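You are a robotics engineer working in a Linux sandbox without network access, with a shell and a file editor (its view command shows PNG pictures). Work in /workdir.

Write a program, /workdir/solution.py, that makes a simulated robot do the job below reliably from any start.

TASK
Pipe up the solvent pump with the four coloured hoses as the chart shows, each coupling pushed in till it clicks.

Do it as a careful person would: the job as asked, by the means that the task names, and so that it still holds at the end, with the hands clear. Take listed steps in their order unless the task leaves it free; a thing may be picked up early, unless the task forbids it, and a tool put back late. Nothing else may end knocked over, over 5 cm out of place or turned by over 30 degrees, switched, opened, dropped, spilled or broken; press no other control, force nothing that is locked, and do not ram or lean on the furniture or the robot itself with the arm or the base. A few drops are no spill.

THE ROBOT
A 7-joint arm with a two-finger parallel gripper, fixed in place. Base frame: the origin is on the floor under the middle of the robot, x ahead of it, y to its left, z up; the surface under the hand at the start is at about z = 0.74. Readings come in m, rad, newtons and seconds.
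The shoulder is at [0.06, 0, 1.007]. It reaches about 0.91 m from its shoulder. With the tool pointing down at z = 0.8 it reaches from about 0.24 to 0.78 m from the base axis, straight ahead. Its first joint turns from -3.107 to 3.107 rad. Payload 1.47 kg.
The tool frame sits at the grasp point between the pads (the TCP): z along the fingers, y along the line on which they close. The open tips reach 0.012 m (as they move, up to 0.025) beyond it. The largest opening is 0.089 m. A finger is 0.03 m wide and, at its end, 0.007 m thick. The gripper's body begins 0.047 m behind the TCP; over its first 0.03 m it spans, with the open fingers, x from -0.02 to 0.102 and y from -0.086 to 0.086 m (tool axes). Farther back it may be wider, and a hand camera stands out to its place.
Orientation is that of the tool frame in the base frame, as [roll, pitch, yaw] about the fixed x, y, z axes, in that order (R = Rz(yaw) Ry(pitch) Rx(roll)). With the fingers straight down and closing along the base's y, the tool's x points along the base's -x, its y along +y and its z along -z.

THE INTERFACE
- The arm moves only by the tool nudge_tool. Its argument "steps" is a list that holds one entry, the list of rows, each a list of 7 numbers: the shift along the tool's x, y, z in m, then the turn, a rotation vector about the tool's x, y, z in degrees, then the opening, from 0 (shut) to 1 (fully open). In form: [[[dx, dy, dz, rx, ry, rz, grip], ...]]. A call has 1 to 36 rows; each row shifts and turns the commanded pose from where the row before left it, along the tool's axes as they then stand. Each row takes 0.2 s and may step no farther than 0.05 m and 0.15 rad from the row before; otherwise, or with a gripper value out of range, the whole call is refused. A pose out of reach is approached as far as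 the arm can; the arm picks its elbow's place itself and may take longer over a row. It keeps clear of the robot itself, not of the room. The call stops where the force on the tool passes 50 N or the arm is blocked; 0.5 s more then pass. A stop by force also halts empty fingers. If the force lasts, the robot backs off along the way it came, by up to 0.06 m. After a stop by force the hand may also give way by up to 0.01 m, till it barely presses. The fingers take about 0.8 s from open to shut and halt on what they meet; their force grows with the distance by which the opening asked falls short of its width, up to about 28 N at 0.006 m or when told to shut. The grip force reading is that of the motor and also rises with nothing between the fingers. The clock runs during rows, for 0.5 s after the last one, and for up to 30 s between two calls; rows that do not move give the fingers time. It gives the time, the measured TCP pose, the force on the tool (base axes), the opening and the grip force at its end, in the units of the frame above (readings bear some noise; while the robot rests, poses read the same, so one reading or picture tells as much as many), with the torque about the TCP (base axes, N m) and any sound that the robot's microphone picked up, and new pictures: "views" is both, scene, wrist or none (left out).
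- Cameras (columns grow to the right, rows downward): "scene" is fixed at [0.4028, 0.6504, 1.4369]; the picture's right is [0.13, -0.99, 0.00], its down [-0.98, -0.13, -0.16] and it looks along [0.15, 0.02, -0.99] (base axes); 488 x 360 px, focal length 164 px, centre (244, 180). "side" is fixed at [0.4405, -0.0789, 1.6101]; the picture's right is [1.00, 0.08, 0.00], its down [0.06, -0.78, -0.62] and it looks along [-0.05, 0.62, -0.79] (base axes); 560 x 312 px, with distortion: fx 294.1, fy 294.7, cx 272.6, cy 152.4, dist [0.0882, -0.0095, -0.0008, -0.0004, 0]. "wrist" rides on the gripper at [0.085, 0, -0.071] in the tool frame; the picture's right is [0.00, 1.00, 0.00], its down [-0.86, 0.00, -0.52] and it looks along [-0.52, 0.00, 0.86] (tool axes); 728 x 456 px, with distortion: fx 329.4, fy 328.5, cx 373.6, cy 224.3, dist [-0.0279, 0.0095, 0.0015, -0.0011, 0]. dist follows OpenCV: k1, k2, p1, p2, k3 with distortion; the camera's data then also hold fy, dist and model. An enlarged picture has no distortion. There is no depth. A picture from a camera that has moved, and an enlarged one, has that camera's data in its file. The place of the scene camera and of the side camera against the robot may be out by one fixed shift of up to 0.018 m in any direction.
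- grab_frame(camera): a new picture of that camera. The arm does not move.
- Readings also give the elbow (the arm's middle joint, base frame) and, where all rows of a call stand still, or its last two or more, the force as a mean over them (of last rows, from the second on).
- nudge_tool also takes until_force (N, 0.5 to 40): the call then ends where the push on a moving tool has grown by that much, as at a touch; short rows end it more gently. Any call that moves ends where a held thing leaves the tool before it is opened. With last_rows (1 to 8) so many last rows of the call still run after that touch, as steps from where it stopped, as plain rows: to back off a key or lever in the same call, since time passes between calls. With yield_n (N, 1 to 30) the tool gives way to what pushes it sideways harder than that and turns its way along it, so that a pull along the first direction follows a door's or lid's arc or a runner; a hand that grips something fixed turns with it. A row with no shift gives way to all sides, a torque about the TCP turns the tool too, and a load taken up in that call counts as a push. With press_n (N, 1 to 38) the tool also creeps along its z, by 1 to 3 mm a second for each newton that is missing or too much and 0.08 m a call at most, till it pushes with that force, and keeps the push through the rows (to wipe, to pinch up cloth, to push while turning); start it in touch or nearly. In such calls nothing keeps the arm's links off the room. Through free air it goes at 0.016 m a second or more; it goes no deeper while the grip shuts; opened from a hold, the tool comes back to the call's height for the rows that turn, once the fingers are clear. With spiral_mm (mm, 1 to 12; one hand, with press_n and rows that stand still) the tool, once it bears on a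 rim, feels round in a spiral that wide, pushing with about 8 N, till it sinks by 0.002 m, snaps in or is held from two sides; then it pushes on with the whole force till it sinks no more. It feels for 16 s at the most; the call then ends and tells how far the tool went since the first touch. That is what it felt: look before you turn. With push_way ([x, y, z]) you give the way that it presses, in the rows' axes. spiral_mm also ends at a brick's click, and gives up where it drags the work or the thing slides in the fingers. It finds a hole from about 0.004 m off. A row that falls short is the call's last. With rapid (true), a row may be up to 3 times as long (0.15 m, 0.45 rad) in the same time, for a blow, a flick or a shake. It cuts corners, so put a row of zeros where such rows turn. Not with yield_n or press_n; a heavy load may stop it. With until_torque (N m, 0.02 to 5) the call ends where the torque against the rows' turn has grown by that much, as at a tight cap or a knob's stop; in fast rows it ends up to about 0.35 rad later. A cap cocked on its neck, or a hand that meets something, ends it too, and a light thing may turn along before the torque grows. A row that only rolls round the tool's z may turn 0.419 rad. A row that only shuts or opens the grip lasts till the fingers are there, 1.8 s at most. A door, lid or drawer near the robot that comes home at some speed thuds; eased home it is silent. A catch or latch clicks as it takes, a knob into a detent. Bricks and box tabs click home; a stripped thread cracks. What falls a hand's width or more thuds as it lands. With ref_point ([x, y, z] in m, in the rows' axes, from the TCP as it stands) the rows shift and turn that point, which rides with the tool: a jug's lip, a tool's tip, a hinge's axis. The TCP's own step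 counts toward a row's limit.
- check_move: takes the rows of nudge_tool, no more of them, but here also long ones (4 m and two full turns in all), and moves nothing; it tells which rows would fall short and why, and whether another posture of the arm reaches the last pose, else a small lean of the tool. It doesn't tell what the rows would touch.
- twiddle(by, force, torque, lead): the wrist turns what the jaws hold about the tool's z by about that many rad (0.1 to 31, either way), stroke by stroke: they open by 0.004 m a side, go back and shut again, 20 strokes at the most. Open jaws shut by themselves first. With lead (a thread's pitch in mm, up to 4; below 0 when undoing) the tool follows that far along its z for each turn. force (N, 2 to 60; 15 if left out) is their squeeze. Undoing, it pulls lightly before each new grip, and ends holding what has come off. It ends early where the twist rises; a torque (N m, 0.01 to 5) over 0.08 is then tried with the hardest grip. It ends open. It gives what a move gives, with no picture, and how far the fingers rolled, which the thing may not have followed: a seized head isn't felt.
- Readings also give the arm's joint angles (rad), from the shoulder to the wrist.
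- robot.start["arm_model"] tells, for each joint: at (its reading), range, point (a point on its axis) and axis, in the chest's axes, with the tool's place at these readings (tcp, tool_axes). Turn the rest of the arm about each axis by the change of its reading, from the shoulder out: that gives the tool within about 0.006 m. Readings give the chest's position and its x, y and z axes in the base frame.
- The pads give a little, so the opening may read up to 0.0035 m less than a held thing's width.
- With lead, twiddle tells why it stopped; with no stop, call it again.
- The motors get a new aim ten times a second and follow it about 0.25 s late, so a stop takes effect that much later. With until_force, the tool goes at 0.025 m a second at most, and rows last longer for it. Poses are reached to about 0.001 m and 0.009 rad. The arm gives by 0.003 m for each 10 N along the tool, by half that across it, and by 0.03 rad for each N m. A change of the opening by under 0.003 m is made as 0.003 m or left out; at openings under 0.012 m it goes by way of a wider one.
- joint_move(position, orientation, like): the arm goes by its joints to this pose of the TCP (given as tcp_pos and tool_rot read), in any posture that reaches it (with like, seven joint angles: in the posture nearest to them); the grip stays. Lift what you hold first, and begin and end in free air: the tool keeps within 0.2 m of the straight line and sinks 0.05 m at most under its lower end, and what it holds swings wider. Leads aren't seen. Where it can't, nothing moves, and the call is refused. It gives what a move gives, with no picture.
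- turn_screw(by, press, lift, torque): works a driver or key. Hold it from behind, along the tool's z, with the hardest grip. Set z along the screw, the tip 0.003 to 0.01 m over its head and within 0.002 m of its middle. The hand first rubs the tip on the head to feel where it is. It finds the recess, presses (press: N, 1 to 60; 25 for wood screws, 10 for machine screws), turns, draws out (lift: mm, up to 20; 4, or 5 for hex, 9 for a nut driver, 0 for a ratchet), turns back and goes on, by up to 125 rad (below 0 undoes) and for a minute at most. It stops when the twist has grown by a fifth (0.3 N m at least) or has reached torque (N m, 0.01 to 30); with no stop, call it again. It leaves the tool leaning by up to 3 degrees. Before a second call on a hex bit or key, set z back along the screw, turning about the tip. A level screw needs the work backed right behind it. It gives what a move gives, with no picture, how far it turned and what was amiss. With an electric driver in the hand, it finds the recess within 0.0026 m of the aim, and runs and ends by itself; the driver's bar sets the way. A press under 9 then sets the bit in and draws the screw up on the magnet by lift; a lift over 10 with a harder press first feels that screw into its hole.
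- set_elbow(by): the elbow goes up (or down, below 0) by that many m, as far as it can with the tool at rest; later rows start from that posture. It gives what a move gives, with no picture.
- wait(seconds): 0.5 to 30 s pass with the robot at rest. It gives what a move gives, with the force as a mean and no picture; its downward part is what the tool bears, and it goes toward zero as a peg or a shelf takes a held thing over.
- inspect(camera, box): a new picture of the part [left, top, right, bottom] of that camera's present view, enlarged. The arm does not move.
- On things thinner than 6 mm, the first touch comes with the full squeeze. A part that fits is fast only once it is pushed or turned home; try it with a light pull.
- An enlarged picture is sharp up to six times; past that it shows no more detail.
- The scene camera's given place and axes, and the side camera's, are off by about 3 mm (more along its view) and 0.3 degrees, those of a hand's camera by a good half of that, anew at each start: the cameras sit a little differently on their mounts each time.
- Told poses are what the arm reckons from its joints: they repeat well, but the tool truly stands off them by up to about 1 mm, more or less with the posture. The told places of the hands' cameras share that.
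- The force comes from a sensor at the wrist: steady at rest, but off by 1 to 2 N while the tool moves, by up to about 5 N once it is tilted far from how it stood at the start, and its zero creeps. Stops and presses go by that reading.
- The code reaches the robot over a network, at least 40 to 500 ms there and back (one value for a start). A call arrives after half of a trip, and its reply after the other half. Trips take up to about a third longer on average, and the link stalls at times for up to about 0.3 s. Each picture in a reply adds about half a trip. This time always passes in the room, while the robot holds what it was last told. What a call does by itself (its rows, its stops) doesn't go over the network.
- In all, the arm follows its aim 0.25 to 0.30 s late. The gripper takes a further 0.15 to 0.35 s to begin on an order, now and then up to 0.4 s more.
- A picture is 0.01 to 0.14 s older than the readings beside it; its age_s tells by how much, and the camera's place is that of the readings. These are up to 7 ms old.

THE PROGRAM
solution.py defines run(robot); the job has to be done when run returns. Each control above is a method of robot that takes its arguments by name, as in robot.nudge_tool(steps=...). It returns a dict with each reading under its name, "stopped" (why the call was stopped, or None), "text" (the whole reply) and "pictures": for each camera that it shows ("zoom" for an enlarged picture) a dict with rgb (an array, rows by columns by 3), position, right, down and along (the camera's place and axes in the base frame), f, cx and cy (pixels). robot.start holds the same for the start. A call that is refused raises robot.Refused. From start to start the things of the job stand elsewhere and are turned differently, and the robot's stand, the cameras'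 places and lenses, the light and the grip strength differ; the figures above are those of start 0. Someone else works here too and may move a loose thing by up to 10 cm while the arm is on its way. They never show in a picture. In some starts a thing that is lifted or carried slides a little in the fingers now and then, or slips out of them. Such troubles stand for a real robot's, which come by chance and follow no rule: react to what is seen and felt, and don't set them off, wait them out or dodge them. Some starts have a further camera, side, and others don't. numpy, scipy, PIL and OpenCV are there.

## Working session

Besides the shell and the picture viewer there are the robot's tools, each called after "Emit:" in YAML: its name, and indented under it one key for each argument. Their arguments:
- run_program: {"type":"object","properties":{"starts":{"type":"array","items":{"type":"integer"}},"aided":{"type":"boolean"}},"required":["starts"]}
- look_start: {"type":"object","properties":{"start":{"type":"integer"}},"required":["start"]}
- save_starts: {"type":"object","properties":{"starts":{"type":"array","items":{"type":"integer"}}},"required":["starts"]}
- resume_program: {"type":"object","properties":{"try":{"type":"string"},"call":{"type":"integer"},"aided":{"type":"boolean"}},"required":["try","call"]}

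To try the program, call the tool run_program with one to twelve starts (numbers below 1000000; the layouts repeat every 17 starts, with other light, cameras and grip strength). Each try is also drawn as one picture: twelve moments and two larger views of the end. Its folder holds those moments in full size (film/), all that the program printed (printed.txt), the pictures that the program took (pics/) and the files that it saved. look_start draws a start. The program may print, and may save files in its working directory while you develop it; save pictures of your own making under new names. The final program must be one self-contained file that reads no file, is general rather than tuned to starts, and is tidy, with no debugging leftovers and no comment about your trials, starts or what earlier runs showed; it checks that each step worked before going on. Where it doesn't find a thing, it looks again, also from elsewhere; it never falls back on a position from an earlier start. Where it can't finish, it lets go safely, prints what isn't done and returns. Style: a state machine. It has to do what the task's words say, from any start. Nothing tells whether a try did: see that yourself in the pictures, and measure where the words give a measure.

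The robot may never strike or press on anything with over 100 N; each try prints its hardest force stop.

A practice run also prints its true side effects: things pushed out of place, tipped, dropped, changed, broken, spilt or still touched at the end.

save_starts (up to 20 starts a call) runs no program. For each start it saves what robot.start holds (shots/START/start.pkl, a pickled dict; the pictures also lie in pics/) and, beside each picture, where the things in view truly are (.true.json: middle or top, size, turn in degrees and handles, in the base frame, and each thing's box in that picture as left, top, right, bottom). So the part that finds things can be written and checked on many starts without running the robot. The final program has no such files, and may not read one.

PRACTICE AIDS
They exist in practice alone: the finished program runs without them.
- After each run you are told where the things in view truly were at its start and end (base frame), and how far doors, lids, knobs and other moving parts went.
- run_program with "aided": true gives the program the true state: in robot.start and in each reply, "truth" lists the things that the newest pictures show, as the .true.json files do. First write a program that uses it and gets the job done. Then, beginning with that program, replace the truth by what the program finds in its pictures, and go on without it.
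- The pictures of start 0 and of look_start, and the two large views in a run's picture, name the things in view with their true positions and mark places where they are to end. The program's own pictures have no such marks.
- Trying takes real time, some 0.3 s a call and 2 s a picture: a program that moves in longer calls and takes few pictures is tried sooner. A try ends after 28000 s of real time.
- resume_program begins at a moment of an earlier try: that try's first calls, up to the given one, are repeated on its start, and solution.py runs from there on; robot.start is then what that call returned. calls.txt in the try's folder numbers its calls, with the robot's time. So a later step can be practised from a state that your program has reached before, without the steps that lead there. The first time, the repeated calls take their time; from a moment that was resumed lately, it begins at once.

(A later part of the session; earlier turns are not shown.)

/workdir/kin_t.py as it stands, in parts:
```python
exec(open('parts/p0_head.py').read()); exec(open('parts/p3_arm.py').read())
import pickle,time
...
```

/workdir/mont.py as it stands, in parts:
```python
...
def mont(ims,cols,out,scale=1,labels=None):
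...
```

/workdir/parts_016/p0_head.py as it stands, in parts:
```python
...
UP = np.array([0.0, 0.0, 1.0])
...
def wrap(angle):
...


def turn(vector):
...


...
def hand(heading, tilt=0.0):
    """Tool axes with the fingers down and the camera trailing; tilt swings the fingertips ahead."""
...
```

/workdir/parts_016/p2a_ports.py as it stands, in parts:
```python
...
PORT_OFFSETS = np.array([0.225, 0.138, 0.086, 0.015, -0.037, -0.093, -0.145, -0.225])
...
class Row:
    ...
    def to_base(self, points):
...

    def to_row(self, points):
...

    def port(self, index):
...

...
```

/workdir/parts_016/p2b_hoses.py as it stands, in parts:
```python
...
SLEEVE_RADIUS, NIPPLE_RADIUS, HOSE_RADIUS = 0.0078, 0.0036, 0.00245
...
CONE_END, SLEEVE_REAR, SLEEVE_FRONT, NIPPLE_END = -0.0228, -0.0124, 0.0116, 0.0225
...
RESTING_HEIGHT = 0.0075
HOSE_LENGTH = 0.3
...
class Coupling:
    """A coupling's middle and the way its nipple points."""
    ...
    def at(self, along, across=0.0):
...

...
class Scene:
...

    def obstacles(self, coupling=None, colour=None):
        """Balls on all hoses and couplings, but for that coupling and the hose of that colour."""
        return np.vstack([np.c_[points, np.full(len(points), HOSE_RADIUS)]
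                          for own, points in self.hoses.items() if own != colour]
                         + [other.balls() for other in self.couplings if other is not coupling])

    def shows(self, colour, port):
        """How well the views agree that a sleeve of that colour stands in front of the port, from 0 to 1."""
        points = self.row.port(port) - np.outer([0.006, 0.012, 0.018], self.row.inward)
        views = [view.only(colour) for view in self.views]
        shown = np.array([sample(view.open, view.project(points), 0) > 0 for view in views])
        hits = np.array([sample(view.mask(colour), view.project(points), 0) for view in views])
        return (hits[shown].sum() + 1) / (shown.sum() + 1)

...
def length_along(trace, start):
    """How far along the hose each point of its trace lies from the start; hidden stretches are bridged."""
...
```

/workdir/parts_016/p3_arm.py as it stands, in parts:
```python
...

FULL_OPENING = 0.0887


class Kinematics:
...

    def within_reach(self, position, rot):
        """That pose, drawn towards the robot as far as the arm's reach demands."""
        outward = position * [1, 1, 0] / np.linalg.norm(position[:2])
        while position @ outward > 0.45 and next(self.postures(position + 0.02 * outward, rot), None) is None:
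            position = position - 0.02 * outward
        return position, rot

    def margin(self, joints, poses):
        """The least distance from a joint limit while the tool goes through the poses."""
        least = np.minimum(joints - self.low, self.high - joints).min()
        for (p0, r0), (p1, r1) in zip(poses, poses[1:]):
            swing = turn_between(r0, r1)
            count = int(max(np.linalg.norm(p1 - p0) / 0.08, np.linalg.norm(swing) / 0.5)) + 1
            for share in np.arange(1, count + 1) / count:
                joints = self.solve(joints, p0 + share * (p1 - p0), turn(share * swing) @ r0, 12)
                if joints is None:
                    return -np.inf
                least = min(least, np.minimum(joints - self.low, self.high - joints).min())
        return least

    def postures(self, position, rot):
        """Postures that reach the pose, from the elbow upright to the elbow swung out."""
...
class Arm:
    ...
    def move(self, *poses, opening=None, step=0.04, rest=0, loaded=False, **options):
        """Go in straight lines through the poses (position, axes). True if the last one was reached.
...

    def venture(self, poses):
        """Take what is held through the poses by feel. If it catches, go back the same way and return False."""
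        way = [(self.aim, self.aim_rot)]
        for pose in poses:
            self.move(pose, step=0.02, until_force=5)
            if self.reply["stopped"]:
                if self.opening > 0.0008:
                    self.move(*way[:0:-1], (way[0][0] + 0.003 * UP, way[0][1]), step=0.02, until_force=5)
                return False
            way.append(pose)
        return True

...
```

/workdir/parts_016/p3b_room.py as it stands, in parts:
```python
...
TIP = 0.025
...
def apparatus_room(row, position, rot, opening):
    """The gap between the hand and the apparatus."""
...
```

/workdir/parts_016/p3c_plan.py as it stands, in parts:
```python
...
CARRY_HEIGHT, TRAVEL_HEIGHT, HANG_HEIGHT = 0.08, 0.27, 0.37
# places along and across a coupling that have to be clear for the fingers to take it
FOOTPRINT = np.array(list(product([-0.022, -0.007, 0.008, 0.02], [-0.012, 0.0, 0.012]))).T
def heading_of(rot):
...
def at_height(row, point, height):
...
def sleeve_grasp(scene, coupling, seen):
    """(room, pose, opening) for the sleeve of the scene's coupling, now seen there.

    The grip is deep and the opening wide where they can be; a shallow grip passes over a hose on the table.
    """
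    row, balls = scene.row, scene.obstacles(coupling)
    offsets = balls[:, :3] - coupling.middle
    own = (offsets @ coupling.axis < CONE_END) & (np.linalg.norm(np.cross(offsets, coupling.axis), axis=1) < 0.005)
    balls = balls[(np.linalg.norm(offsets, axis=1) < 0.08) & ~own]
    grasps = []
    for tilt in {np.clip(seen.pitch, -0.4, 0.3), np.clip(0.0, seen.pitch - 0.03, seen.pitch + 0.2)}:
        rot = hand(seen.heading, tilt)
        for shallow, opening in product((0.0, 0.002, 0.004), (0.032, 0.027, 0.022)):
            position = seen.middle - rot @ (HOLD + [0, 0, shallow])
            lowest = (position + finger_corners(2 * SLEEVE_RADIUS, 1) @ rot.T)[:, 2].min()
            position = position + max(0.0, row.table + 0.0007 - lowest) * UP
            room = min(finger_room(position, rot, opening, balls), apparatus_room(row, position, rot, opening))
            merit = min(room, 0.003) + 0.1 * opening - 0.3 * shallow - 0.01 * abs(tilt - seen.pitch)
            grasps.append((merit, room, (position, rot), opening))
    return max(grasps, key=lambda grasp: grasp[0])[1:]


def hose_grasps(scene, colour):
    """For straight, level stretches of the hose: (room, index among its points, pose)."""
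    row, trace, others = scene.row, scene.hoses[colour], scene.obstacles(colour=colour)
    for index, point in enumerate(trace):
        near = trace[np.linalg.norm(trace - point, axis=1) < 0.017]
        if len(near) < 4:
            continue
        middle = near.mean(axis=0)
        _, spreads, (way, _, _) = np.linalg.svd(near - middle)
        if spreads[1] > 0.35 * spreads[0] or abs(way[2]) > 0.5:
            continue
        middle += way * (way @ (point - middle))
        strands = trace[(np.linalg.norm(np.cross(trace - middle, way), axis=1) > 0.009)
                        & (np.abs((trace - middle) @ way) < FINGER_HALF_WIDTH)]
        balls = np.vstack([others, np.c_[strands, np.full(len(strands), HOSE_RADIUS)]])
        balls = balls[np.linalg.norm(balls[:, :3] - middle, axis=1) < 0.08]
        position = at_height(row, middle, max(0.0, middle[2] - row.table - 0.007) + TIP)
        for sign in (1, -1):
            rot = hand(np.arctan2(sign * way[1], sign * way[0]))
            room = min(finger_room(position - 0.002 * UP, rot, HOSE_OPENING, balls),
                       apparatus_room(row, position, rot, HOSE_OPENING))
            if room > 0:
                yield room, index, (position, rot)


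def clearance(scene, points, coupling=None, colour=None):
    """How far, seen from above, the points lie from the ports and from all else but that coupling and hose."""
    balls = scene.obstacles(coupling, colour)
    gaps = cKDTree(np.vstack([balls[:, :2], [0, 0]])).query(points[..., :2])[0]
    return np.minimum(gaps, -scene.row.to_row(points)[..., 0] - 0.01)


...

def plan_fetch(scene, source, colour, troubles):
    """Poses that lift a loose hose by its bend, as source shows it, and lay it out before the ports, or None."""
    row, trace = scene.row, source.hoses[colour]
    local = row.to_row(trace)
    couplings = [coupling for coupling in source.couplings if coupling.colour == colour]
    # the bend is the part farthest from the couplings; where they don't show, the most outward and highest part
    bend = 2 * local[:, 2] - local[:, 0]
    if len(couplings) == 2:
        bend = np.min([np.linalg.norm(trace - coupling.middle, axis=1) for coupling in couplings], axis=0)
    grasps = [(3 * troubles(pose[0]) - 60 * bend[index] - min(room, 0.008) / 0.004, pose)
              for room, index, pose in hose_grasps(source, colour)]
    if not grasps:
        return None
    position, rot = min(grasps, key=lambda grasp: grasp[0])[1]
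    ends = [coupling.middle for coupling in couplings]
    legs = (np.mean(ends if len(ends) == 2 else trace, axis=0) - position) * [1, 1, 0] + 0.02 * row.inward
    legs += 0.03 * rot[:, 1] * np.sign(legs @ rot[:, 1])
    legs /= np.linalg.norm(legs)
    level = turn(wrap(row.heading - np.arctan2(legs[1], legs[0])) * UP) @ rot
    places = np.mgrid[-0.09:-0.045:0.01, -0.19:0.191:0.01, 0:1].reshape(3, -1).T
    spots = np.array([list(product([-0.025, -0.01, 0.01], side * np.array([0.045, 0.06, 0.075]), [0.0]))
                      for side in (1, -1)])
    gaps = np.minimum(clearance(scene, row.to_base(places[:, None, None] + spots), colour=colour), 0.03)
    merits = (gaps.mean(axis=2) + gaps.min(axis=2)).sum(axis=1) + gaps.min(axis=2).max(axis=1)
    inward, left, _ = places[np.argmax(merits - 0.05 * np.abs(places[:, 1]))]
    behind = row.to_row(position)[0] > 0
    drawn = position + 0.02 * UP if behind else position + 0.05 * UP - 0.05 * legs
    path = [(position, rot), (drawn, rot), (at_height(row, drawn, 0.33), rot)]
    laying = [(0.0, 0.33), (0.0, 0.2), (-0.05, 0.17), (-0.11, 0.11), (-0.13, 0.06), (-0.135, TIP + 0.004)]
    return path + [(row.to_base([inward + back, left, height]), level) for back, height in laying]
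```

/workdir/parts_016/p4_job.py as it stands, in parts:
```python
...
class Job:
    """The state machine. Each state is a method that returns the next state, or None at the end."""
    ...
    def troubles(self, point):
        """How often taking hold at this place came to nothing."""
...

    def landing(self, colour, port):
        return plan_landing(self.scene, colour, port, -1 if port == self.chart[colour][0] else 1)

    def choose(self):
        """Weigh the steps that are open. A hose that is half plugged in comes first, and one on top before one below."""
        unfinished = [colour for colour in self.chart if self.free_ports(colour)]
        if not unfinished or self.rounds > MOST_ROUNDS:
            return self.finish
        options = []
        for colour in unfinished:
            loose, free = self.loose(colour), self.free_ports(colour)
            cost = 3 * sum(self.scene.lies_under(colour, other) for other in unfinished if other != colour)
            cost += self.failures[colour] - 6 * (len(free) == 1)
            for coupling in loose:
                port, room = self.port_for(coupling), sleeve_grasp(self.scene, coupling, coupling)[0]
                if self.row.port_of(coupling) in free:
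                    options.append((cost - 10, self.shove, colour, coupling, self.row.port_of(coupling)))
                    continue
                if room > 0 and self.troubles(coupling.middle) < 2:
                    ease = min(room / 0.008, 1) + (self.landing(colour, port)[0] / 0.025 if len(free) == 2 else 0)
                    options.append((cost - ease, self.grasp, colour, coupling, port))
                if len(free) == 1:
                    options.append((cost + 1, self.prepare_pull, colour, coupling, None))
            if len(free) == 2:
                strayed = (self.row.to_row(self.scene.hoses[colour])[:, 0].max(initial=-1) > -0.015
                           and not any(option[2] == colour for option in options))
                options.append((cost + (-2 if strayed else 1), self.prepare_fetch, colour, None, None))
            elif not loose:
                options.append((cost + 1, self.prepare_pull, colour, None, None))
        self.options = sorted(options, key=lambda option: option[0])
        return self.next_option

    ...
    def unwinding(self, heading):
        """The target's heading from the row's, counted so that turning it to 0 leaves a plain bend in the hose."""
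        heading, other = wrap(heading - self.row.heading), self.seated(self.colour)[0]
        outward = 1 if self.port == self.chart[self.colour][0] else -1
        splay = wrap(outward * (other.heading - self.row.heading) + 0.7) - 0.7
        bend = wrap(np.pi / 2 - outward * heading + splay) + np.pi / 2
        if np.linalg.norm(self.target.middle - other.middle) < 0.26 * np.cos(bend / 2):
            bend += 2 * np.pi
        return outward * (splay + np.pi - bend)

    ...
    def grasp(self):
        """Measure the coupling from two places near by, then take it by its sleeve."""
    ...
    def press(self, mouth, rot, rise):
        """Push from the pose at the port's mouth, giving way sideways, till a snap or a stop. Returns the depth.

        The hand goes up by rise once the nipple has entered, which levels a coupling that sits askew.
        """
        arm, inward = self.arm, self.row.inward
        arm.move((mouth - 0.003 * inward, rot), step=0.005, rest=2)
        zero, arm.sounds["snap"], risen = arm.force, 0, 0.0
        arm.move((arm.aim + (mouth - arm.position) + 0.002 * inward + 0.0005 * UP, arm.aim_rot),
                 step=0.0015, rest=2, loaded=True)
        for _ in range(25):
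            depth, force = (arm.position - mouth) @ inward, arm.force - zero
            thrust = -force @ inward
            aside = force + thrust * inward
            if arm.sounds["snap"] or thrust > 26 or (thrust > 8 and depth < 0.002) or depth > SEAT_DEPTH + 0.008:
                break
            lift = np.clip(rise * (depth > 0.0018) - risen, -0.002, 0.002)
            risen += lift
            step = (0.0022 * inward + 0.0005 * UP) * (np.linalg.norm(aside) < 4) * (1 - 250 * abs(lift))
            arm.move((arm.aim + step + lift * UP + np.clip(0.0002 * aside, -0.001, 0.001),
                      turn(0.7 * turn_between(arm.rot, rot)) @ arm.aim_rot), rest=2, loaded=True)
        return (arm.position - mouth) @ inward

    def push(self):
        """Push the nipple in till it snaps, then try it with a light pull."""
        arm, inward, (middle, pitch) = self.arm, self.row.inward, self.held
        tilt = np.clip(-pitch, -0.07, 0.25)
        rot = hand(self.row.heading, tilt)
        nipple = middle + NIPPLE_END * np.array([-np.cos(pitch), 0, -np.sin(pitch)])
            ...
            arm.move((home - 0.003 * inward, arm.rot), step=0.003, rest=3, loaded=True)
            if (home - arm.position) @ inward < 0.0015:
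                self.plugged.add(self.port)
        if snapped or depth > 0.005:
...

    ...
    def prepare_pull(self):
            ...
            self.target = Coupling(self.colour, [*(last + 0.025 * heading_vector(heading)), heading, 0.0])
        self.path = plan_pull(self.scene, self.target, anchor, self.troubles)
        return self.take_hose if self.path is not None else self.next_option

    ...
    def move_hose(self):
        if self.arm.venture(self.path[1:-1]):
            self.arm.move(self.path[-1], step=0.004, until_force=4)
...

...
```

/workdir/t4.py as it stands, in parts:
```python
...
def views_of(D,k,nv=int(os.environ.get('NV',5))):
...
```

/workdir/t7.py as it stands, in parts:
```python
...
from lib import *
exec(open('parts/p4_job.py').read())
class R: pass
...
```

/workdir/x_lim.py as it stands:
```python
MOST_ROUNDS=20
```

```bash
cd /workdir && cat > ed.py <<'P'
def sub(f,a,b):
    f='parts/'+f; s=open(f).read(); assert s.count(a)==1,(f,a,s.count(a)); open(f,'w').write(s.replace(a,b))
def between(f,a,b,new):
    f='parts/'+f; s=open(f).read(); i=s.index(a); j=s.index(b,i) if b else len(s); open(f,'w').write(s[:i]+new+s[j:])
P
python3 - <<'P'
from ed import *
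f='p3_arm.py'
between(f,'    def within_reach(','    def margin','''    def within_reach(self, position, rot):
        """That pose, moved away from the robot or towards it as far as the arm's reach demands."""
        outward = position * [1, 1, 0] / np.linalg.norm(position[:2])
        position = position + max(0.0, LEAST_REACH - position @ outward) * outward
        while position @ outward > 0.45 and next(self.postures(position + 0.02 * outward, rot), None) is None:
            position = position - 0.02 * outward
        return position, rot

''')
sub(f,'FULL_OPENING = 0.0887\n','FULL_OPENING = 0.0887\nLEAST_REACH = 0.29\n')
f='p3c_plan.py'
between(f,'def clearance','def plan_fetch','''def clearance(scene, points, colour):
    """How far, seen from above, the points lie from the ports and from the hoses of other colours, up to 0.03.

    A hose that lies flat on the table is less in the way than one that hangs above it.
    """
    balls = np.vstack([scene.obstacles(colour=colour, couplings=[c for c in scene.couplings if c.colour != colour]),
                       [0, 0, 0, 0]])
    tree = cKDTree(np.c_[balls[:, :2], 0.01 * (balls[:, 2] < scene.row.table + 0.005)])
    return np.minimum(tree.query(points * [1, 1, 0])[0], np.minimum(-scene.row.to_row(points)[..., 0] - 0.01, 0.03))


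def resting_place(scene, colour, port, side, out, aside):
    """(clearance, coupling) for the free end of a hose that bends to that side of its port and comes to rest there."""
    row, left = scene.row, PORT_OFFSETS[port] + side * aside
    coupling = Coupling(colour, [*row.to_base([-out, left, RESTING_HEIGHT]),
                                 row.heading + side * (6 * (out + aside) - 0.8), 0.0])
    gaps = clearance(scene, coupling.at(*FOOTPRINT), colour)
    return (2 * gaps.min() + gaps.mean()) / 3 - max(0.0, abs(left) - 0.275), coupling


def plan_landing(scene, colour, port, side):
    """For a hose that hangs from the hand and bends to that side: (clearance, poses) that lay it down by the port.

    The hose springs into its bend as it comes down, and the hand gives way to that. Where the hand does so decides
    where the free coupling comes to rest, and that place is chosen to be clear.
    """
    merits = [resting_place(scene, colour, port, side, *place)[0] - 0.03 * place[0] for _, place in LANDINGS]
    out, aside = LANDINGS[np.argmax(merits)][0]
    way = [(0.085, 0.06, HANG_HEIGHT), (0.085, 0.06, 0.29), (0.065, 0.033, 0.22), (0.03, 0.005, 0.17), (0, 0, 0.12)]
    return max(merits), [(scene.row.to_base([ahead - out, PORT_OFFSETS[port] + side * (aside + more), height]),
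                          hand(scene.row.heading)) for ahead, more, height in way]


def plan_pull(scene, coupling, port, side, troubles):
    """Poses that take the hose just behind its hemmed-in coupling and lay that in the clear, or None.

    The hose's other end is in the port, and it is to bend to that side.
    """
    row, colour = scene.row, coupling.colour
    lengths = length_along(scene.hoses[colour], coupling.at(CONE_END))
    grasps = [(abs(lengths[index] - 0.025) / 0.02 - ease + 2 * troubles(pose[0])
               + 0.2 * abs(wrap(heading_of(pose[1]) - row.heading)), lengths[index], pose)
              for ease, index, pose in hose_grasps(scene, colour) if lengths[index] < 0.2]
    if not grasps:
        return None
    _, length, (position, rot) = min(grasps, key=lambda grasp: grasp[0])
    places = [resting_place(scene, colour, port, side, out, aside)
              for out, aside in product(np.arange(0.06, 0.161, 0.0125), np.arange(0.12, 0.186, 0.0125))
              if aside > 0.095 + 0.3 * out]
    shifts = np.array([np.linalg.norm(place.middle - coupling.middle) for _, place in places])
    goal = places[np.argmax(np.array([gap for gap, _ in places]) - 0.05 * shifts - (shifts < 0.025))][1]
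    swing = turn(wrap(goal.heading - coupling.heading) * UP)
    place = at_height(row, goal.middle + swing @ (position - coupling.middle), 0.0)
    back = (position - coupling.middle) * [1, 1, 0]
    drawn = position + 0.025 * back / np.linalg.norm(back) + 0.012 * UP
    if apparatus_room(row, drawn, rot, 0.005) < 0.002:
        drawn = position + 0.012 * UP
    height = CARRY_HEIGHT + 0.3 * length
    path = [(drawn, rot), (at_height(row, drawn, height), rot), (place + height * UP, swing @ rot),
            (place + (TIP + 0.004) * UP, swing @ rot)]
    anchor = row.port(port) - (SLEEVE_FRONT - CONE_END) * row.inward
    reach = max(HOSE_LENGTH - length - 0.04, np.linalg.norm(position - anchor))
    return [(position, rot)] + [(anchor + (point - anchor) * min(1.0, reach / np.linalg.norm(point - anchor)), axes)
                                for point, axes in path]


''')
sub(f,'''# places along and across a coupling''','''# where the hand ends laying a hose down, and where its free coupling then rests: out from the port and to the side
LANDINGS = [((0.107, -0.01), (0.075, 0.123)), ((0.1, 0.03), (0.095, 0.15)), ((0.148, 0.02), (0.122, 0.144)),
            ((0.185, 0.01), (0.152, 0.15))]
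# places along and across a coupling''')
sub(f,'''    """For straight, level stretches of the hose: (room, index among its points, pose)."""
    row, trace, others = scene.row, scene.hoses[colour], scene.obstacles(colour=colour)''','''    """For straight, level stretches of the hose with room for the fingers: (ease, index among its points, pose)."""
    row, trace, others = scene.row, scene.hoses[colour], scene.obstacles(scene.couplings, colour)''')
sub(f,'''                yield room, index, (position, rot)''','''                yield (min(room / 0.004, 2) - 200 * max(0.0, LEAST_REACH - np.linalg.norm(position[:2])), index,
                       (position, rot))''')
sub(f,'''- 60 * bend[index] - min(room, 0.008) / 0.004, pose)
              for room, index, pose in''','''- 60 * bend[index] - ease, pose)
              for ease, index, pose in''')
sub(f,'np.minimum(clearance(scene, row.to_base(places[:, None, None] + spots), colour=colour), 0.03)','clearance(scene, row.to_base(places[:, None, None] + spots), colour)')
sub(f,'row, balls = scene.row, scene.obstacles(coupling)','row, balls = scene.row, scene.obstacles([other for other in scene.couplings if other is not coupling])')
sub(f,'''np.vstack([scene.obstacles(colour=colour, couplings=[c for c in scene.couplings if c.colour != colour]),
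                       [0, 0, 0, 0]])''','''np.vstack([scene.obstacles([c for c in scene.couplings if c.colour != colour], colour), np.zeros(4)])''')
f='p2b_hoses.py'
between(f,'    def obstacles','    def shows','''    def obstacles(self, couplings, colour=None):
        """Balls on these couplings and on all hoses but the one of that colour."""
        return np.vstack([np.c_[points, np.full(len(points), HOSE_RADIUS)]
                          for own, points in self.hoses.items() if own != colour] + [c.balls() for c in couplings])

''')
f='p4_job.py'
sub(f,'''    def landing(self, colour, port):
        return plan_landing(self.scene, colour, port, -1 if port == self.chart[colour][0] else 1)
''','''    def bend_side(self, colour, port):
        """1 if the hose is to bend to the left from that port, -1 if to the right."""
        return -1 if port == self.chart[colour][0] else 1

    def landing(self, colour, port):
        return plan_landing(self.scene, colour, port, self.bend_side(colour, port))
''')
sub(f,'''        outward = 1 if self.port == self.chart[self.colour][0] else -1
''','''        outward = -self.bend_side(self.colour, self.port)
''')
sub(f,'''        self.path = plan_pull(self.scene, self.target, anchor, self.troubles)''','''        (port,) = self.plugged.intersection(self.chart[self.colour])
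        self.path = plan_pull(self.scene, self.target, port, self.bend_side(self.colour, port), self.troubles)''')
sub(f,'''                strayed = (self.row.to_row(self.scene.hoses[colour])[:, 0].max(initial=-1) > -0.015
                           and not any(option[2] == colour for option in options))''','''                inward = self.row.to_row(self.scene.hoses[colour])[:, 0]
                strayed = (len(inward) < 12 or inward.max() > -0.015) and all(item[2] != colour for item in options)''')
sub(f,'@ inward < 0.0015:\n                self.plugged.add','@ inward < 0.0023:\n                self.plugged.add')
sub(f,'thrust > 26','thrust > 32')
P
cat > x_yel.py <<'P'
def move_hose(self):
    arm=self.arm
    for k in range(16):
        arm.move((arm.aim+0.003*UP,arm.aim_rot),rest=2,loaded=True)
        print(k,(self.row.to_row(arm.position)*1000).round(),arm.force,arm.opening,file=log)
        if k%5==0: self.robot.grab_frame(camera='wrist')
        if np.linalg.norm(arm.force)>14: return self.let_go
    if self.arm.venture(self.path[2:-1]): self.arm.move(self.path[-1], step=0.004, until_force=4)
    return self.let_go
Job.move_hose=move_hose
MOST_ROUNDS=2
P
./build.sh x_yel.py
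```

```text
1465 lines
```

Emit:
run_program:
  starts: [9,26]
  aided: true

```text
start 9: the program ran to its end; ended at 247 s after 135 calls; force stops 0; side effects: none; picture: runs/017_start9/film.png
truly, at the start (base frame, m): green hose middle [0.372, 0.08, 0.745]; green coupling middle [0.418, 0.174, 0.748], turned -55.0 degrees; green coupling middle [0.476, 0.088, 0.747], turned -56.0 degrees; red hose middle [0.319, 0.074, 0.743]; red coupling middle [0.414, 0.117, 0.747], turned -97.0 degrees; red coupling middle [0.404, 0.014, 0.747], turned -95.0 degrees; blue hose middle [0.356, -0.072, 0.743]; blue coupling middle [0.454, -0.035, 0.747], turned -99.0 degrees; blue coupling middle [0.438, -0.137, 0.747], turned -98.0 degrees; yellow hose middle [0.568, -0.178, 0.805]; yellow coupling middle [0.597, -0.144, 0.75], turned -95.0 degrees; yellow coupling middle [0.578, -0.256, 0.748], turned -94.0 degrees; spares carton middle [0.725, -0.41, 0.975], turned -93.0 degrees; stock jar middle [0.725, -0.41, 1.242], turned -99.0 degrees; spares carton middle [0.725, -0.482, 0.975], turned -90.0 degrees
truly, at the end (base frame, m): green hose middle [0.372, 0.08, 0.745]; green coupling middle [0.418, 0.174, 0.748], turned -55.0 degrees; green coupling middle [0.476, 0.088, 0.747], turned -56.0 degrees; red hose middle [0.319, 0.074, 0.743]; red coupling middle [0.414, 0.117, 0.747], turned -97.0 degrees; red coupling middle [0.404, 0.014, 0.747], turned -95.0 degrees; blue hose middle [0.356, -0.072, 0.743]; blue coupling middle [0.454, -0.035, 0.747], turned -98.0 degrees; blue coupling middle [0.438, -0.138, 0.747], turned -98.0 degrees; yellow hose middle [0.3, -0.14, 0.752]; yellow coupling middle [0.324, -0.098, 0.767], turned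 -105.0 degrees; yellow coupling middle [0.391, -0.192, 0.766], turned -53.0 degrees
Not connected: SOLVENT, FILL, DRAIN, A IN, A OUT, B IN, B OUT, WASTE

start 26: the program ran to its end; ended at 183 s after 100 calls; force stops 0; side effects: none; picture: runs/017_start26/film.png
truly, at the start (base frame, m): green hose middle [0.372, 0.08, 0.745]; green coupling middle [0.418, 0.174, 0.748], turned -55.0 degrees; green coupling middle [0.476, 0.088, 0.747], turned -56.0 degrees; red hose middle [0.319, 0.074, 0.743]; red coupling middle [0.414, 0.117, 0.747], turned -97.0 degrees; red coupling middle [0.404, 0.014, 0.747], turned -95.0 degrees; blue hose middle [0.356, -0.072, 0.743]; blue coupling middle [0.454, -0.035, 0.747], turned -99.0 degrees; blue coupling middle [0.438, -0.137, 0.747], turned -98.0 degrees; yellow hose middle [0.568, -0.178, 0.805]; yellow coupling middle [0.597, -0.144, 0.75], turned -95.0 degrees; yellow coupling middle [0.578, -0.256, 0.748], turned -94.0 degrees
truly, at the end (base frame, m): green hose middle [0.372, 0.08, 0.745]; green coupling middle [0.418, 0.174, 0.748], turned -55.0 degrees; green coupling middle [0.476, 0.088, 0.747], turned -56.0 degrees; red hose middle [0.319, 0.075, 0.743]; red coupling middle [0.414, 0.117, 0.747], turned -97.0 degrees; red coupling middle [0.404, 0.014, 0.747], turned -95.0 degrees; blue hose middle [0.356, -0.073, 0.743]; blue coupling middle [0.454, -0.035, 0.747], turned -99.0 degrees; blue coupling middle [0.438, -0.137, 0.747], turned -99.0 degrees; yellow hose middle [0.299, 0.198, 0.776]; yellow coupling middle [0.349, 0.221, 0.748], turned -58.0 degrees; yellow coupling middle [0.312, 0.099, 0.749], turned -109.0 degrees
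Not connected: SOLVENT, FILL, DRAIN, A IN, A OUT, B IN, B OUT, WASTE
```

```bash
cd /workdir && for s in 9 26; do sed -n '/choose/,$p' runs/017_start$s/log.txt | cut -c1-230; done
```

```text
[53 t100 r107] choose: yfe:-2.0 b0gr:-1.8 g1gr:-1.3 b3gr:-1.2 r6gr:0.9 gfe:1.0 bfe:1.0 r7gr:1.8 rfe:4.0
[53 t100 r107] next_option: prepare_fetch yellow None None
[53 t100 r107] prepare_fetch: 
[68 t132 r140] look_behind: 
[75 t151 r157] take_hose: open 0.0039 z 131.1 path [[74, -161, 132], [74, -161, 152], [74, -161, 330], [-90, -130, 330], [-90, -130, 200], [-140, -130, 170], [-200, -130, 110], [-220, -130, 60], [-225, -130, 29]] -> move_hose
0 [  74. -160.  134.] [ 0.03 -1.02 -0.91] 0.0039
1 [  73. -161.  136.] [-0.5  -2.64 -3.65] 0.0039
2 [  73. -161.  139.] [-0.48 -3.12 -4.75] 0.0039
3 [  74. -160.  143.] [-0.04 -1.28 -1.92] 0.0039
4 [  74. -160.  145.] [ 0.16 -1.11 -1.82] 0.0039
5 [  74. -160.  149.] [ 0.45 -0.7  -0.34] 0.0039
6 [  73. -161.  152.] [ 0.4  -0.49 -0.05] 0.0039
7 [  73. -160.  155.] [ 0.2  -0.84  0.21] 0.0039
8 [  73. -160.  158.] [ 0.28 -0.38  0.16] 0.0039
9 [  73. -160.  161.] [ 0.12 -0.34  0.18] 0.0039
10 [  74. -160.  165.] [ 0.29 -0.41  0.15] 0.0039
11 [  73. -160.  167.] [ 0.36 -0.36 -0.04] 0.0039
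12 [  73. -160.  170.] [-0.16 -0.15  0.28] 0.0039
13 [  73. -160.  173.] [ 0.2  -0.3   0.08] 0.0039
14 [  73. -160.  176.] [ 0.13 -0.29  0.15] 0.0039
15 [  73. -160.  179.] [ 0.09 -0.39  0.23] 0.0039
[102 t206 r261] move_hose: 
[124 t247 r312] survey: #3 red[-96, 24, 7]h-6p1 red[-86, 127, 8]h-7p1 yellow[-109, -182, 26]h-53p65 green[-24, 99, 7]h36p-1 green[-82, 185, 8]h36p-4 blue[-46, -25, 7]h-9p2 blue[-61, -128, 7]h-8p2 | in [] gaps [] shows []
[124 t247 r312] choose: 
[124 t247 r312] finish: 
[43 t75 r88] choose: yfe:-2.0 b0gr:-1.8 g1gr:-1.3 b3gr:-1.3 r6gr:0.9 gfe:1.0 bfe:1.0 r7gr:1.8 rfe:4.0
[43 t75 r88] next_option: prepare_fetch yellow None None
[43 t75 r88] prepare_fetch: 
[51 t92 r106] look_behind: 
[56 t106 r117] take_hose: open 0.0044 z 130.2 path [[74, -156, 132], [74, -156, 152], [74, -156, 330], [-90, -130, 330], [-90, -130, 200], [-140, -130, 170], [-200, -130, 110], [-220, -130, 60], [-225, -130, 29]] -> move_hose
0 [  75. -156.  133.] [ 0.24 -0.5  -0.67] 0.0044
1 [  75. -156.  135.] [ 0.  -1.2 -2.5] 0.0044
2 [  74. -156.  138.] [-0.65 -2.59 -5.03] 0.0044
3 [  75. -156.  141.] [-0.66 -2.23 -3.99] 0.0044
4 [  75. -155.  146.] [-0.02  0.02 -0.8 ] 0.0044
5 [  75. -155.  149.] [-0.32  0.08 -0.65] 0.0044
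6 [  75. -155.  152.] [-0.19  0.15 -0.34] 0.0044
7 [  75. -155.  154.] [ 0.15  0.09 -0.42] 0.0044
8 [  75. -156.  157.] [ 0.24  0.11 -0.4 ] 0.0044
9 [  75. -155.  160.] [-0.01 -0.22 -0.36] 0.0044
10 [  75. -156.  163.] [ 0.48 -0.01 -0.7 ] 0.0044
11 [  75. -156.  166.] [ 0.47  0.19 -0.71] 0.0044
12 [  75. -156.  169.] [ 0.2   0.39 -0.46] 0.0044
13 [  75. -155.  172.] [ 0.14  0.21 -0.27] 0.0044
14 [  75. -156.  175.] [ 0.23  0.26 -0.29] 0.0044
15 [  75. -156.  178.] [ 0.11  0.35 -0.4 ] 0.0044
[83 t158 r219] move_hose: 
      call 95 heard thud, thud
[96 t183 r275] survey: #3 red[-95, 24, 8]h-6p1 red[-84, 127, 7]h-7p2 green[-81, 185, 7]h36p-2 green[-23, 98, 7]h34p-1 blue[-45, -25, 8]h-9p1 blue[-60, -128, 8]h-8p2 | in [] gaps [] shows []
[96 t183 r275] choose: 
[96 t183 r275] finish: 
```

```bash
cd /workdir && python3 - <<'P'
from mont import *
import glob
F=sorted(glob.glob('runs/017_start9/pics/*wrist.png'))[-5:][:3]+sorted(glob.glob('runs/017_start26/pics/*wrist.png'))[-5:][:3]
G=sorted(glob.glob('runs/017_start9/film/*.png'))[-5:-2]+sorted(glob.glob('runs/017_start26/film/*.png'))[-5:-2]
mont([cv2.resize(cv2.imread(f),(600,376)) for f in F]+[cv2.resize(cv2.imread(f),(600,376)) for f in G],3,'v/a.png',1,[f[9:] for f in F+G])
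P
sed -n '/^7[6-9] \|^8[0-9] /p' runs/017_start26/moves.txt | cut -c1-110
```

```text
77 nudge_tool 133.2 [0.5737, -0.1668, 1.0693] [3.14, 0.0, -1.705] [-0.2, 0.2, -0.3] 0.0044 [0.667, 0.559, -1.3
78 nudge_tool 140.5 [0.4099, -0.1408, 1.0696] [3.141, 0.002, -1.475] [0.2, 0.4, -0.3] 0.0044 [1.553, 0.648, -2
79 nudge_tool 146.3 [0.4091, -0.1409, 0.9391] [3.141, 0.002, -1.475] [0.1, 0.4, -0.3] 0.0044 [1.548, 0.632, -2
80 nudge_tool 149.3 [0.3592, -0.1409, 0.9095] [3.141, 0.002, -1.475] [-0.1, 0.6, -0.3] 0.0044 [1.653, 0.721, -
81 nudge_tool 153.3 [0.2993, -0.1401, 0.8501] [3.141, 0.002, -1.475] [-0.3, 0.0, 1.0] 0.0044 [1.728, 0.763, -2
82 nudge_tool 156.2 [0.2796, -0.1402, 0.7997] [3.141, 0.002, -1.475] [-0.1, 0.2, 0.6] 0.0044 [1.7, 0.625, -2.0
83 nudge_tool 158.4 [0.2745, -0.14, 0.7687] [3.141, 0.002, -1.475] [-0.3, -0.1, 0.5] 0.0044 [1.609, 0.466, -1.
84 nudge_tool 160.1 [0.2745, -0.14, 0.7687] [3.141, 0.002, -1.475] [0.2, 0.1, -0.3] 0.0226 [1.609, 0.466, -1.9
85 nudge_tool 163.1 [0.2743, -0.1402, 0.8289] [3.141, 0.002, -1.475] [0.1, -0.1, -0.6] 0.0226 [1.752, 0.77, -2
86 nudge_tool 171.2 [0.2745, -0.1401, 1.0095] [3.141, 0.002, -1.473] [-0.1, 0.5, -0.4] 0.0603 [1.716, 0.986, -
87 nudge_tool 174.9 [0.3001, -0.2606, 1.0389] [3.138, -0.003, 3.138] [-0.2, -0.2, -0.3] 0.0888 [1.014, 0.853, 
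89 nudge_tool 176.9 [0.4299, -0.1305, 0.9783] [3.138, -0.424, 3.14] [-0.2, 0.1, 0.0] 0.0888 [0.965, 1.018, -1.
```

View /workdir/v/a.png

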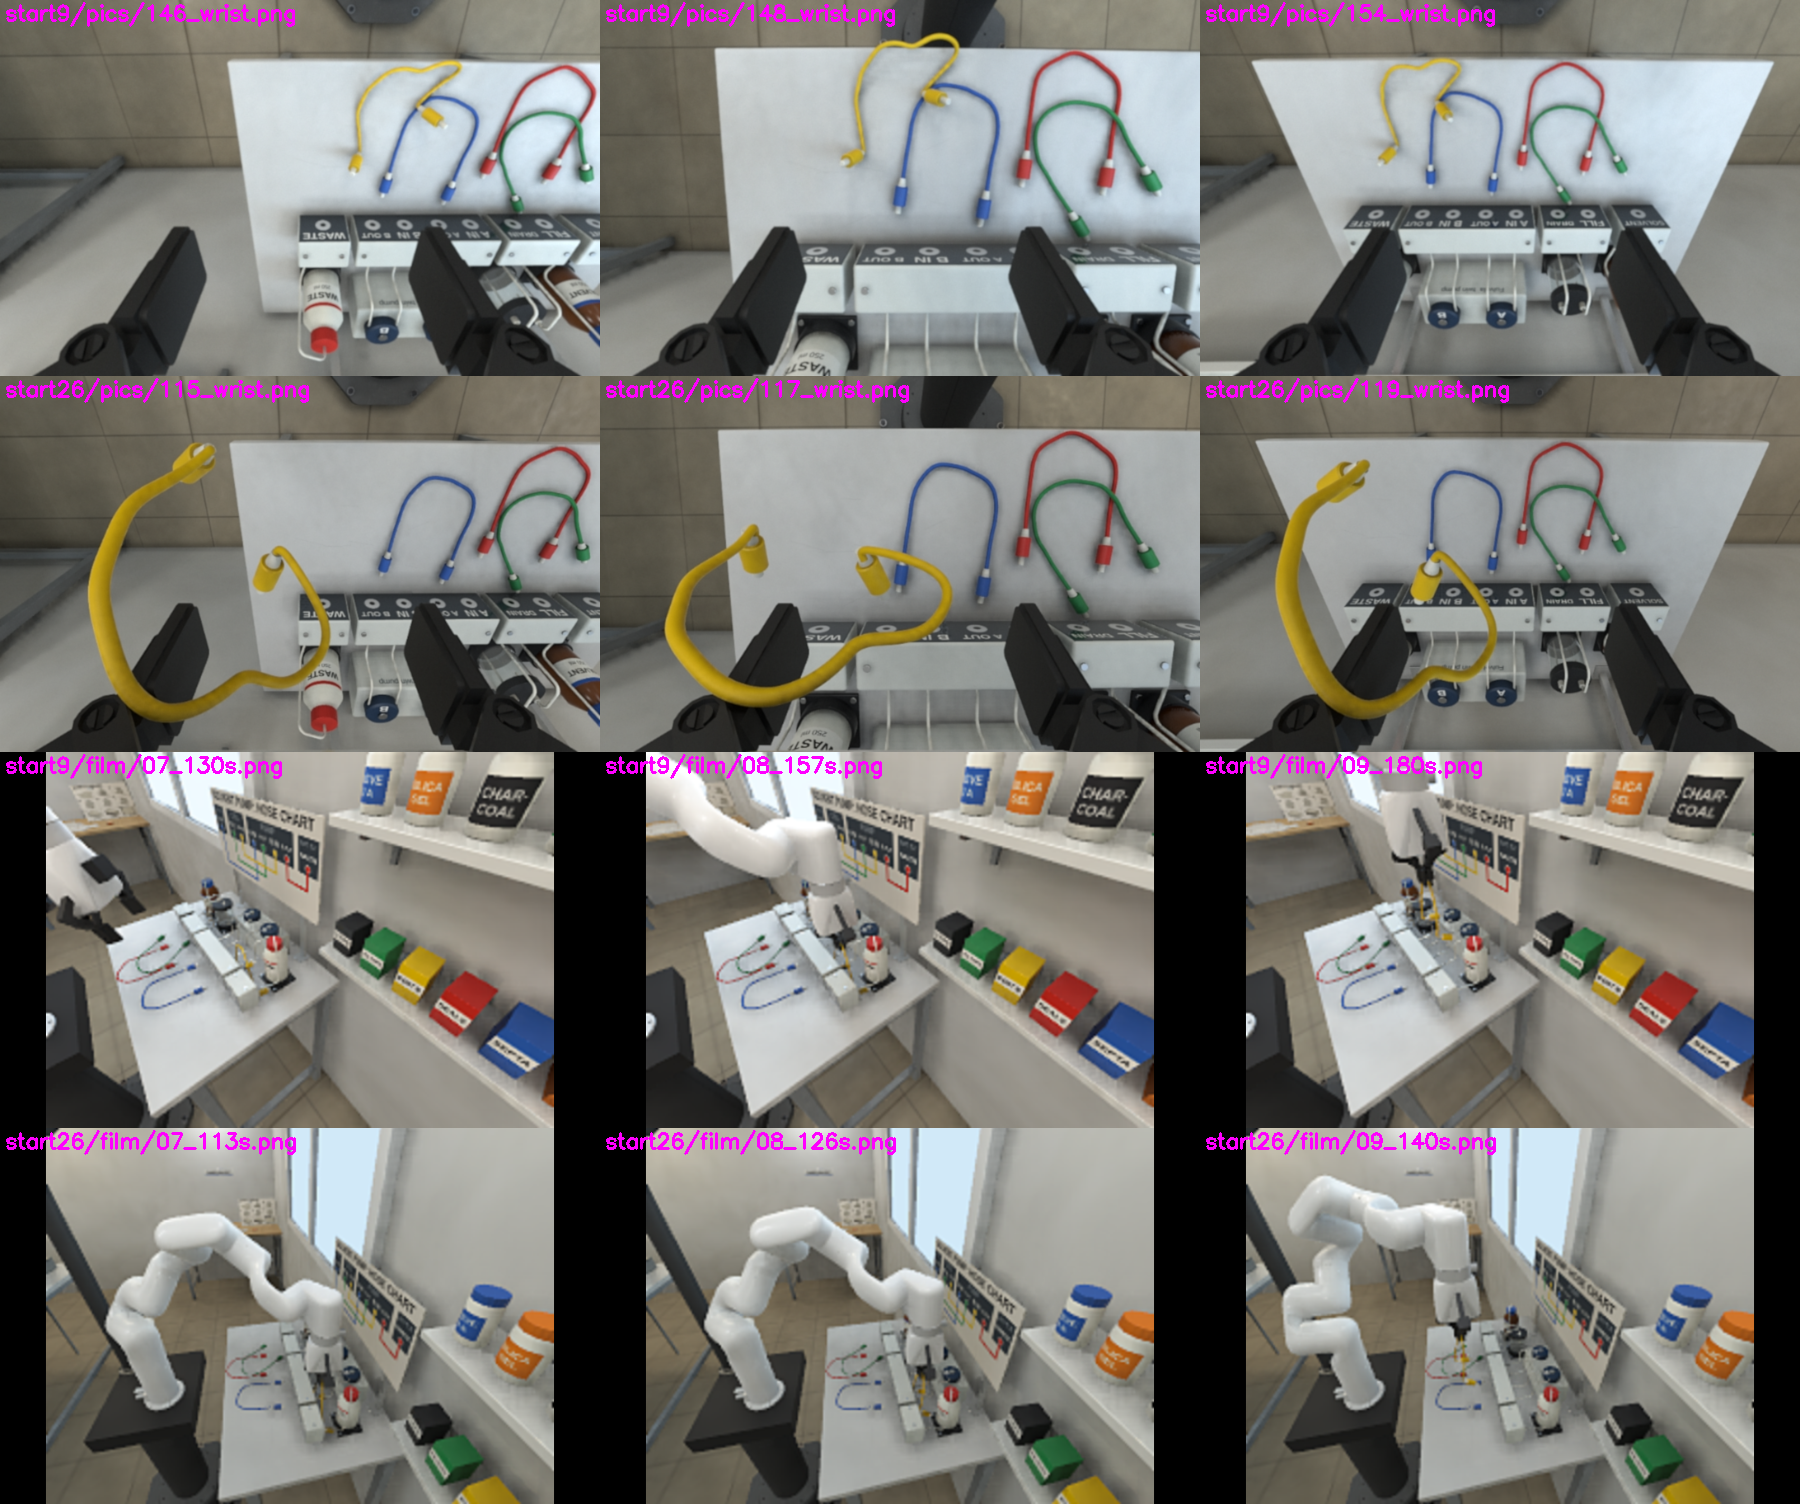

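```bash
cd /workdir && python3 - <<'P'
from ed import *
f='p3c_plan.py'
between(f,'    behind = row.to_row(position)[0] > 0',None,'''    height = position[2] - row.table
    if height > 0.08:
        # a hose that stands up in an arch keeps that shape, and is set down as it stood
        drawn, laying = position + 0.02 * UP, [(-0.04, 0.33), (-0.04, height + 0.02), (-0.04, height)]
    else:
        drawn = position + 0.05 * UP - 0.05 * legs
        laying = [(0.0, 0.33), (0.0, 0.2), (-0.05, 0.17), (-0.11, 0.11), (-0.13, 0.06), (-0.135, TIP + 0.004)]
    return [(position, rot), (drawn, rot), (at_height(row, drawn, 0.33), rot)] + [
        (row.to_base([inward + back, left, up]), level) for back, up in laying]
''')
f='p3_arm.py'
sub(f,'def venture(self, poses):','def venture(self, poses, force=5):')
sub(f,'self.move(pose, step=0.02, until_force=5)','self.move(pose, step=0.02, until_force=force)')
f='p4_job.py'
sub(f,'''        if self.arm.venture(self.path[1:-1]):''','''        """Behind the blocks there is no plugged hose to spare, and a coupling may be wedged: pull harder there."""
        if self.arm.venture(self.path[1:-1], 12 if self.row.to_row(self.arm.position)[0] > 0.05 else 5):''')
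P
echo "MOST_ROUNDS=7" > x_lim.py; ./build.sh x_lim.py
```

```text
1460 lines
```

Emit:
run_program:
  starts: [9,26]
  aided: true

```text
start 9: the program ran to its end; ended at 562 s after 275 calls; force stops 0; side effects: none; picture: runs/018_start9/film.png
truly, at the start (base frame, m): green hose middle [0.372, 0.08, 0.745]; green coupling middle [0.418, 0.174, 0.748], turned -55.0 degrees; green coupling middle [0.476, 0.088, 0.747], turned -56.0 degrees; red hose middle [0.319, 0.074, 0.743]; red coupling middle [0.414, 0.117, 0.747], turned -97.0 degrees; red coupling middle [0.404, 0.014, 0.747], turned -95.0 degrees; blue hose middle [0.356, -0.072, 0.743]; blue coupling middle [0.454, -0.035, 0.747], turned -99.0 degrees; blue coupling middle [0.438, -0.137, 0.747], turned -98.0 degrees; yellow hose middle [0.568, -0.178, 0.805]; yellow coupling middle [0.597, -0.144, 0.75], turned -95.0 degrees; yellow coupling middle [0.578, -0.256, 0.748], turned -94.0 degrees; spares carton middle [0.725, -0.41, 0.975], turned -93.0 degrees; stock jar middle [0.725, -0.41, 1.242], turned -99.0 degrees; spares carton middle [0.725, -0.482, 0.975], turned -90.0 degrees
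truly, at the end (base frame, m): green hose middle [0.405, 0.042, 0.759]; green coupling middle [0.488, 0.128, 0.77], turned -90.0 degrees; green coupling middle [0.488, -0.047, 0.77], turned -90.0 degrees; red hose middle [0.34, 0.087, 0.743]; red coupling middle [0.439, 0.124, 0.747], turned -102.0 degrees; red coupling middle [0.418, 0.012, 0.747], turned -104.0 degrees; blue hose middle [0.357, -0.07, 0.743]; blue coupling middle [0.454, -0.026, 0.747], turned -97.0 degrees; blue coupling middle [0.438, -0.138, 0.747], turned -98.0 degrees; yellow hose middle [0.41, -0.096, 0.771]; yellow coupling middle [0.367, -0.107, 0.75], turned -88.0 degrees; yellow coupling middle [0.377, -0.18, 0.751], turned -128.0 degrees
Not connected: SOLVENT, DRAIN, A IN, B IN, B OUT, WASTE

start 26: the program ran to its end; ended at 652 s after 312 calls; force stops 0; side effects: none; picture: runs/018_start26/film.png
truly, at the start (base frame, m): green hose middle [0.372, 0.08, 0.745]; green coupling middle [0.418, 0.174, 0.748], turned -55.0 degrees; green coupling middle [0.476, 0.088, 0.747], turned -56.0 degrees; red hose middle [0.319, 0.074, 0.743]; red coupling middle [0.414, 0.117, 0.747], turned -97.0 degrees; red coupling middle [0.404, 0.014, 0.747], turned -95.0 degrees; blue hose middle [0.356, -0.072, 0.743]; blue coupling middle [0.454, -0.035, 0.747], turned -99.0 degrees; blue coupling middle [0.438, -0.137, 0.747], turned -98.0 degrees; yellow hose middle [0.568, -0.178, 0.805]; yellow coupling middle [0.597, -0.144, 0.75], turned -95.0 degrees; yellow coupling middle [0.578, -0.256, 0.748], turned -94.0 degrees
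truly, at the end (base frame, m): green hose middle [0.406, 0.043, 0.757]; green coupling middle [0.488, 0.128, 0.77], turned -90.0 degrees; green coupling middle [0.488, -0.047, 0.77], turned -90.0 degrees; red hose middle [0.319, 0.074, 0.743]; red coupling middle [0.414, 0.117, 0.747], turned -97.0 degrees; red coupling middle [0.404, 0.014, 0.747], turned -96.0 degrees; blue hose middle [0.366, 0.045, 0.754]; blue coupling middle [0.397, 0.156, 0.748], turned -49.0 degrees; blue coupling middle [0.488, 0.005, 0.77], turned -90.0 degrees; yellow hose middle [0.448, -0.011, 0.81]; yellow coupling middle [0.475, 0.028, 0.75], turned -76.0 degrees; yellow coupling middle [0.488, -0.103, 0.77], turned -90.0 degrees
Not connected: SOLVENT, DRAIN, B OUT, WASTE
```

```bash
cd /workdir && python3 sm.py runs/018_start{9,26}; grep -h "survey\|choose" runs/018_start9/log.txt | cut -c1-250 | sed -n 3,12p; cat > wv.py <<'P'
# python3 wv.py DIR:k[:view] ...  -> montage of one survey view per round
from t4 import *
ims=[];L=[]
for a in sys.argv[1:]:
    p=a.split(':'); row,V=views_of('runs/'+p[0],int(p[1])); v=V[int(p[2]) if len(p)>2 else 2]
    ims.append(cv2.rotate(v.rgb[20:330,60:668,::-1].clip(0,255).astype(np.uint8),cv2.ROTATE_180)); L.append(a)
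mont(ims,3,'v/a.png',1,L)
P
python3 wv.py 018_start9:{3,4,5,6,7,8} 018_start26:{3,4,5,6,7,8}
```

```text
== runs/018_start9
#1@34
#2@53 fetch yellow o3.9 z131.6 [74,-158,132]>[-130,-130]
#3@95 grasp green[-83,185,8]h36p-3>1 z27.0 p4.1 OK16N
#4@139 grasp green[-168,7,9]h-46p2>4 z26.5 p1.6 ALIGNFAIL
#5@182 pull green[-64,-33,8]h-33p-4 o3.9 z25.3 [-167,76,25]>[-178,111]
#6@202 pull green[-69,-33,9]h-34p-1 o3.9 z25.4 [-164,93,27]>[-171,131]
#7@224 grasp green[-117,-18,11]h-50p-11>4 z34.6 p0.9 OK15N
#8@264
== runs/018_start26
#1@30
#2@50 fetch yellow o4.4 z130.6 [74,-156,131]>[-130,-130]
#3@90 grasp green[-81,185,7]h35p-2>1 z26.5 p0.3 OK16N
#4@134 pull green[-92,-5,8]h-26p-6 o4.1 z25.5 [-181,67,26]>[-154,61]
#5@164 grasp green[-90,-30,9]h-45p-4>4 z30.7 p0.5 OK16N
#6@213 grasp yellow[-128,-141,9]h-21p-1>5 z30.5 p-0.5 OK15N
#7@257 pull yellow[-64,39,10]h14p8 grasp blue[-64,-137,8]h-6p2>3 z26.0 p1.0 OK15N
#8@301
[53 t98 r110] choose: yfe:-2.0 b0gr:-1.8 g1gr:-1.3 b3gr:-1.2 r6gr:0.9 gfe:1.0 bfe:1.0 r7gr:1.9 rfe:4.0
[95 t199 r241] survey: #3 red[-96, 24, 7]h-5p1 red[-86, 127, 8]h-7p2 yellow[-127, -91, 7]h1p2 yellow[-116, -172, 7]h-29p-1 green[-83, 185, 8]h36p-3 green[-24, 99, 7]h36p0 blue[-46, -24, 7]h-8p3 blue[-62, -128, 7]h-7p2 | in [] gaps [] shows []
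[95 t199 r241] choose: g1gr:-1.2 y5gr:-0.2 r6gr:0.9 gfe:1.0 b0gr:1.2 yfe:1.5 b3gr:1.8 r7gr:2.6 rfe:4.0 bfe:4.0
[139 t304 r408] survey: #4 red[-82, 22, 8]h-14p1 yellow[-128, -91, 8]h0p-0 yellow[-116, -171, 8]h-30p-1 green[-168, 7, 9]h-46p2 blue[-46, -24, 8]h-8p3 blue[-62, -127, 8]h-8p2 | in [1] gaps [np.float64(0.9)] shows [1.0]
[139 t304 r408] choose: g4gr:-6.4 gpu:-5.0 r7gr:-1.2 y5gr:-0.4 b0gr:0.9 rfe:1.0 yfe:1.5 b3gr:1.9 bfe:4.0
[182 t389 r536] survey: #5 red[-82, 22, 7]h-13p3 yellow[-134, -97, 9]h-56p-11 green[-64, -33, 8]h-33p-4 blue[-61, -128, 7]h-6p5 blue[-44, -20, 7]h-4p4 | in [1] gaps [np.float64(0.4)] shows [1.0]
[182 t389 r536] choose: gpu:-4.5 r7gr:-1.0 y5gr:-0.1 rfe:1.0 yfe:1.5 bfe:4.0
[202 t435 r592] survey: #6 red[-82, 22, 8]h-14p2 yellow[-134, -97, 10]h-56p-14 green[-69, -33, 9]h-34p-1 blue[-44, -20, 8]h-4p3 blue[-62, -127, 8]h-6p7 | in [1] gaps [np.float64(1.0)] shows [1.0]
[202 t435 r592] choose: gpu:-4.0 r7gr:-1.1 y5gr:-0.2 rfe:1.0 yfe:1.5 bfe:4.0
[224 t489 r661] survey: #7 red[-82, 22, 8]h-14p2 red[-62, 134, 7]h-12p0 yellow[-128, -169, 8]h-53p-1 yellow[-136, -95, 8]h-56p-3 green[-117, -18, 11]h-50p-11 blue[-46, -16, 8]h-6p3 blue[-62, -127, 7]h-8p-0 | in [1] gaps [np.float64(1.2)] shows [1.0]
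```

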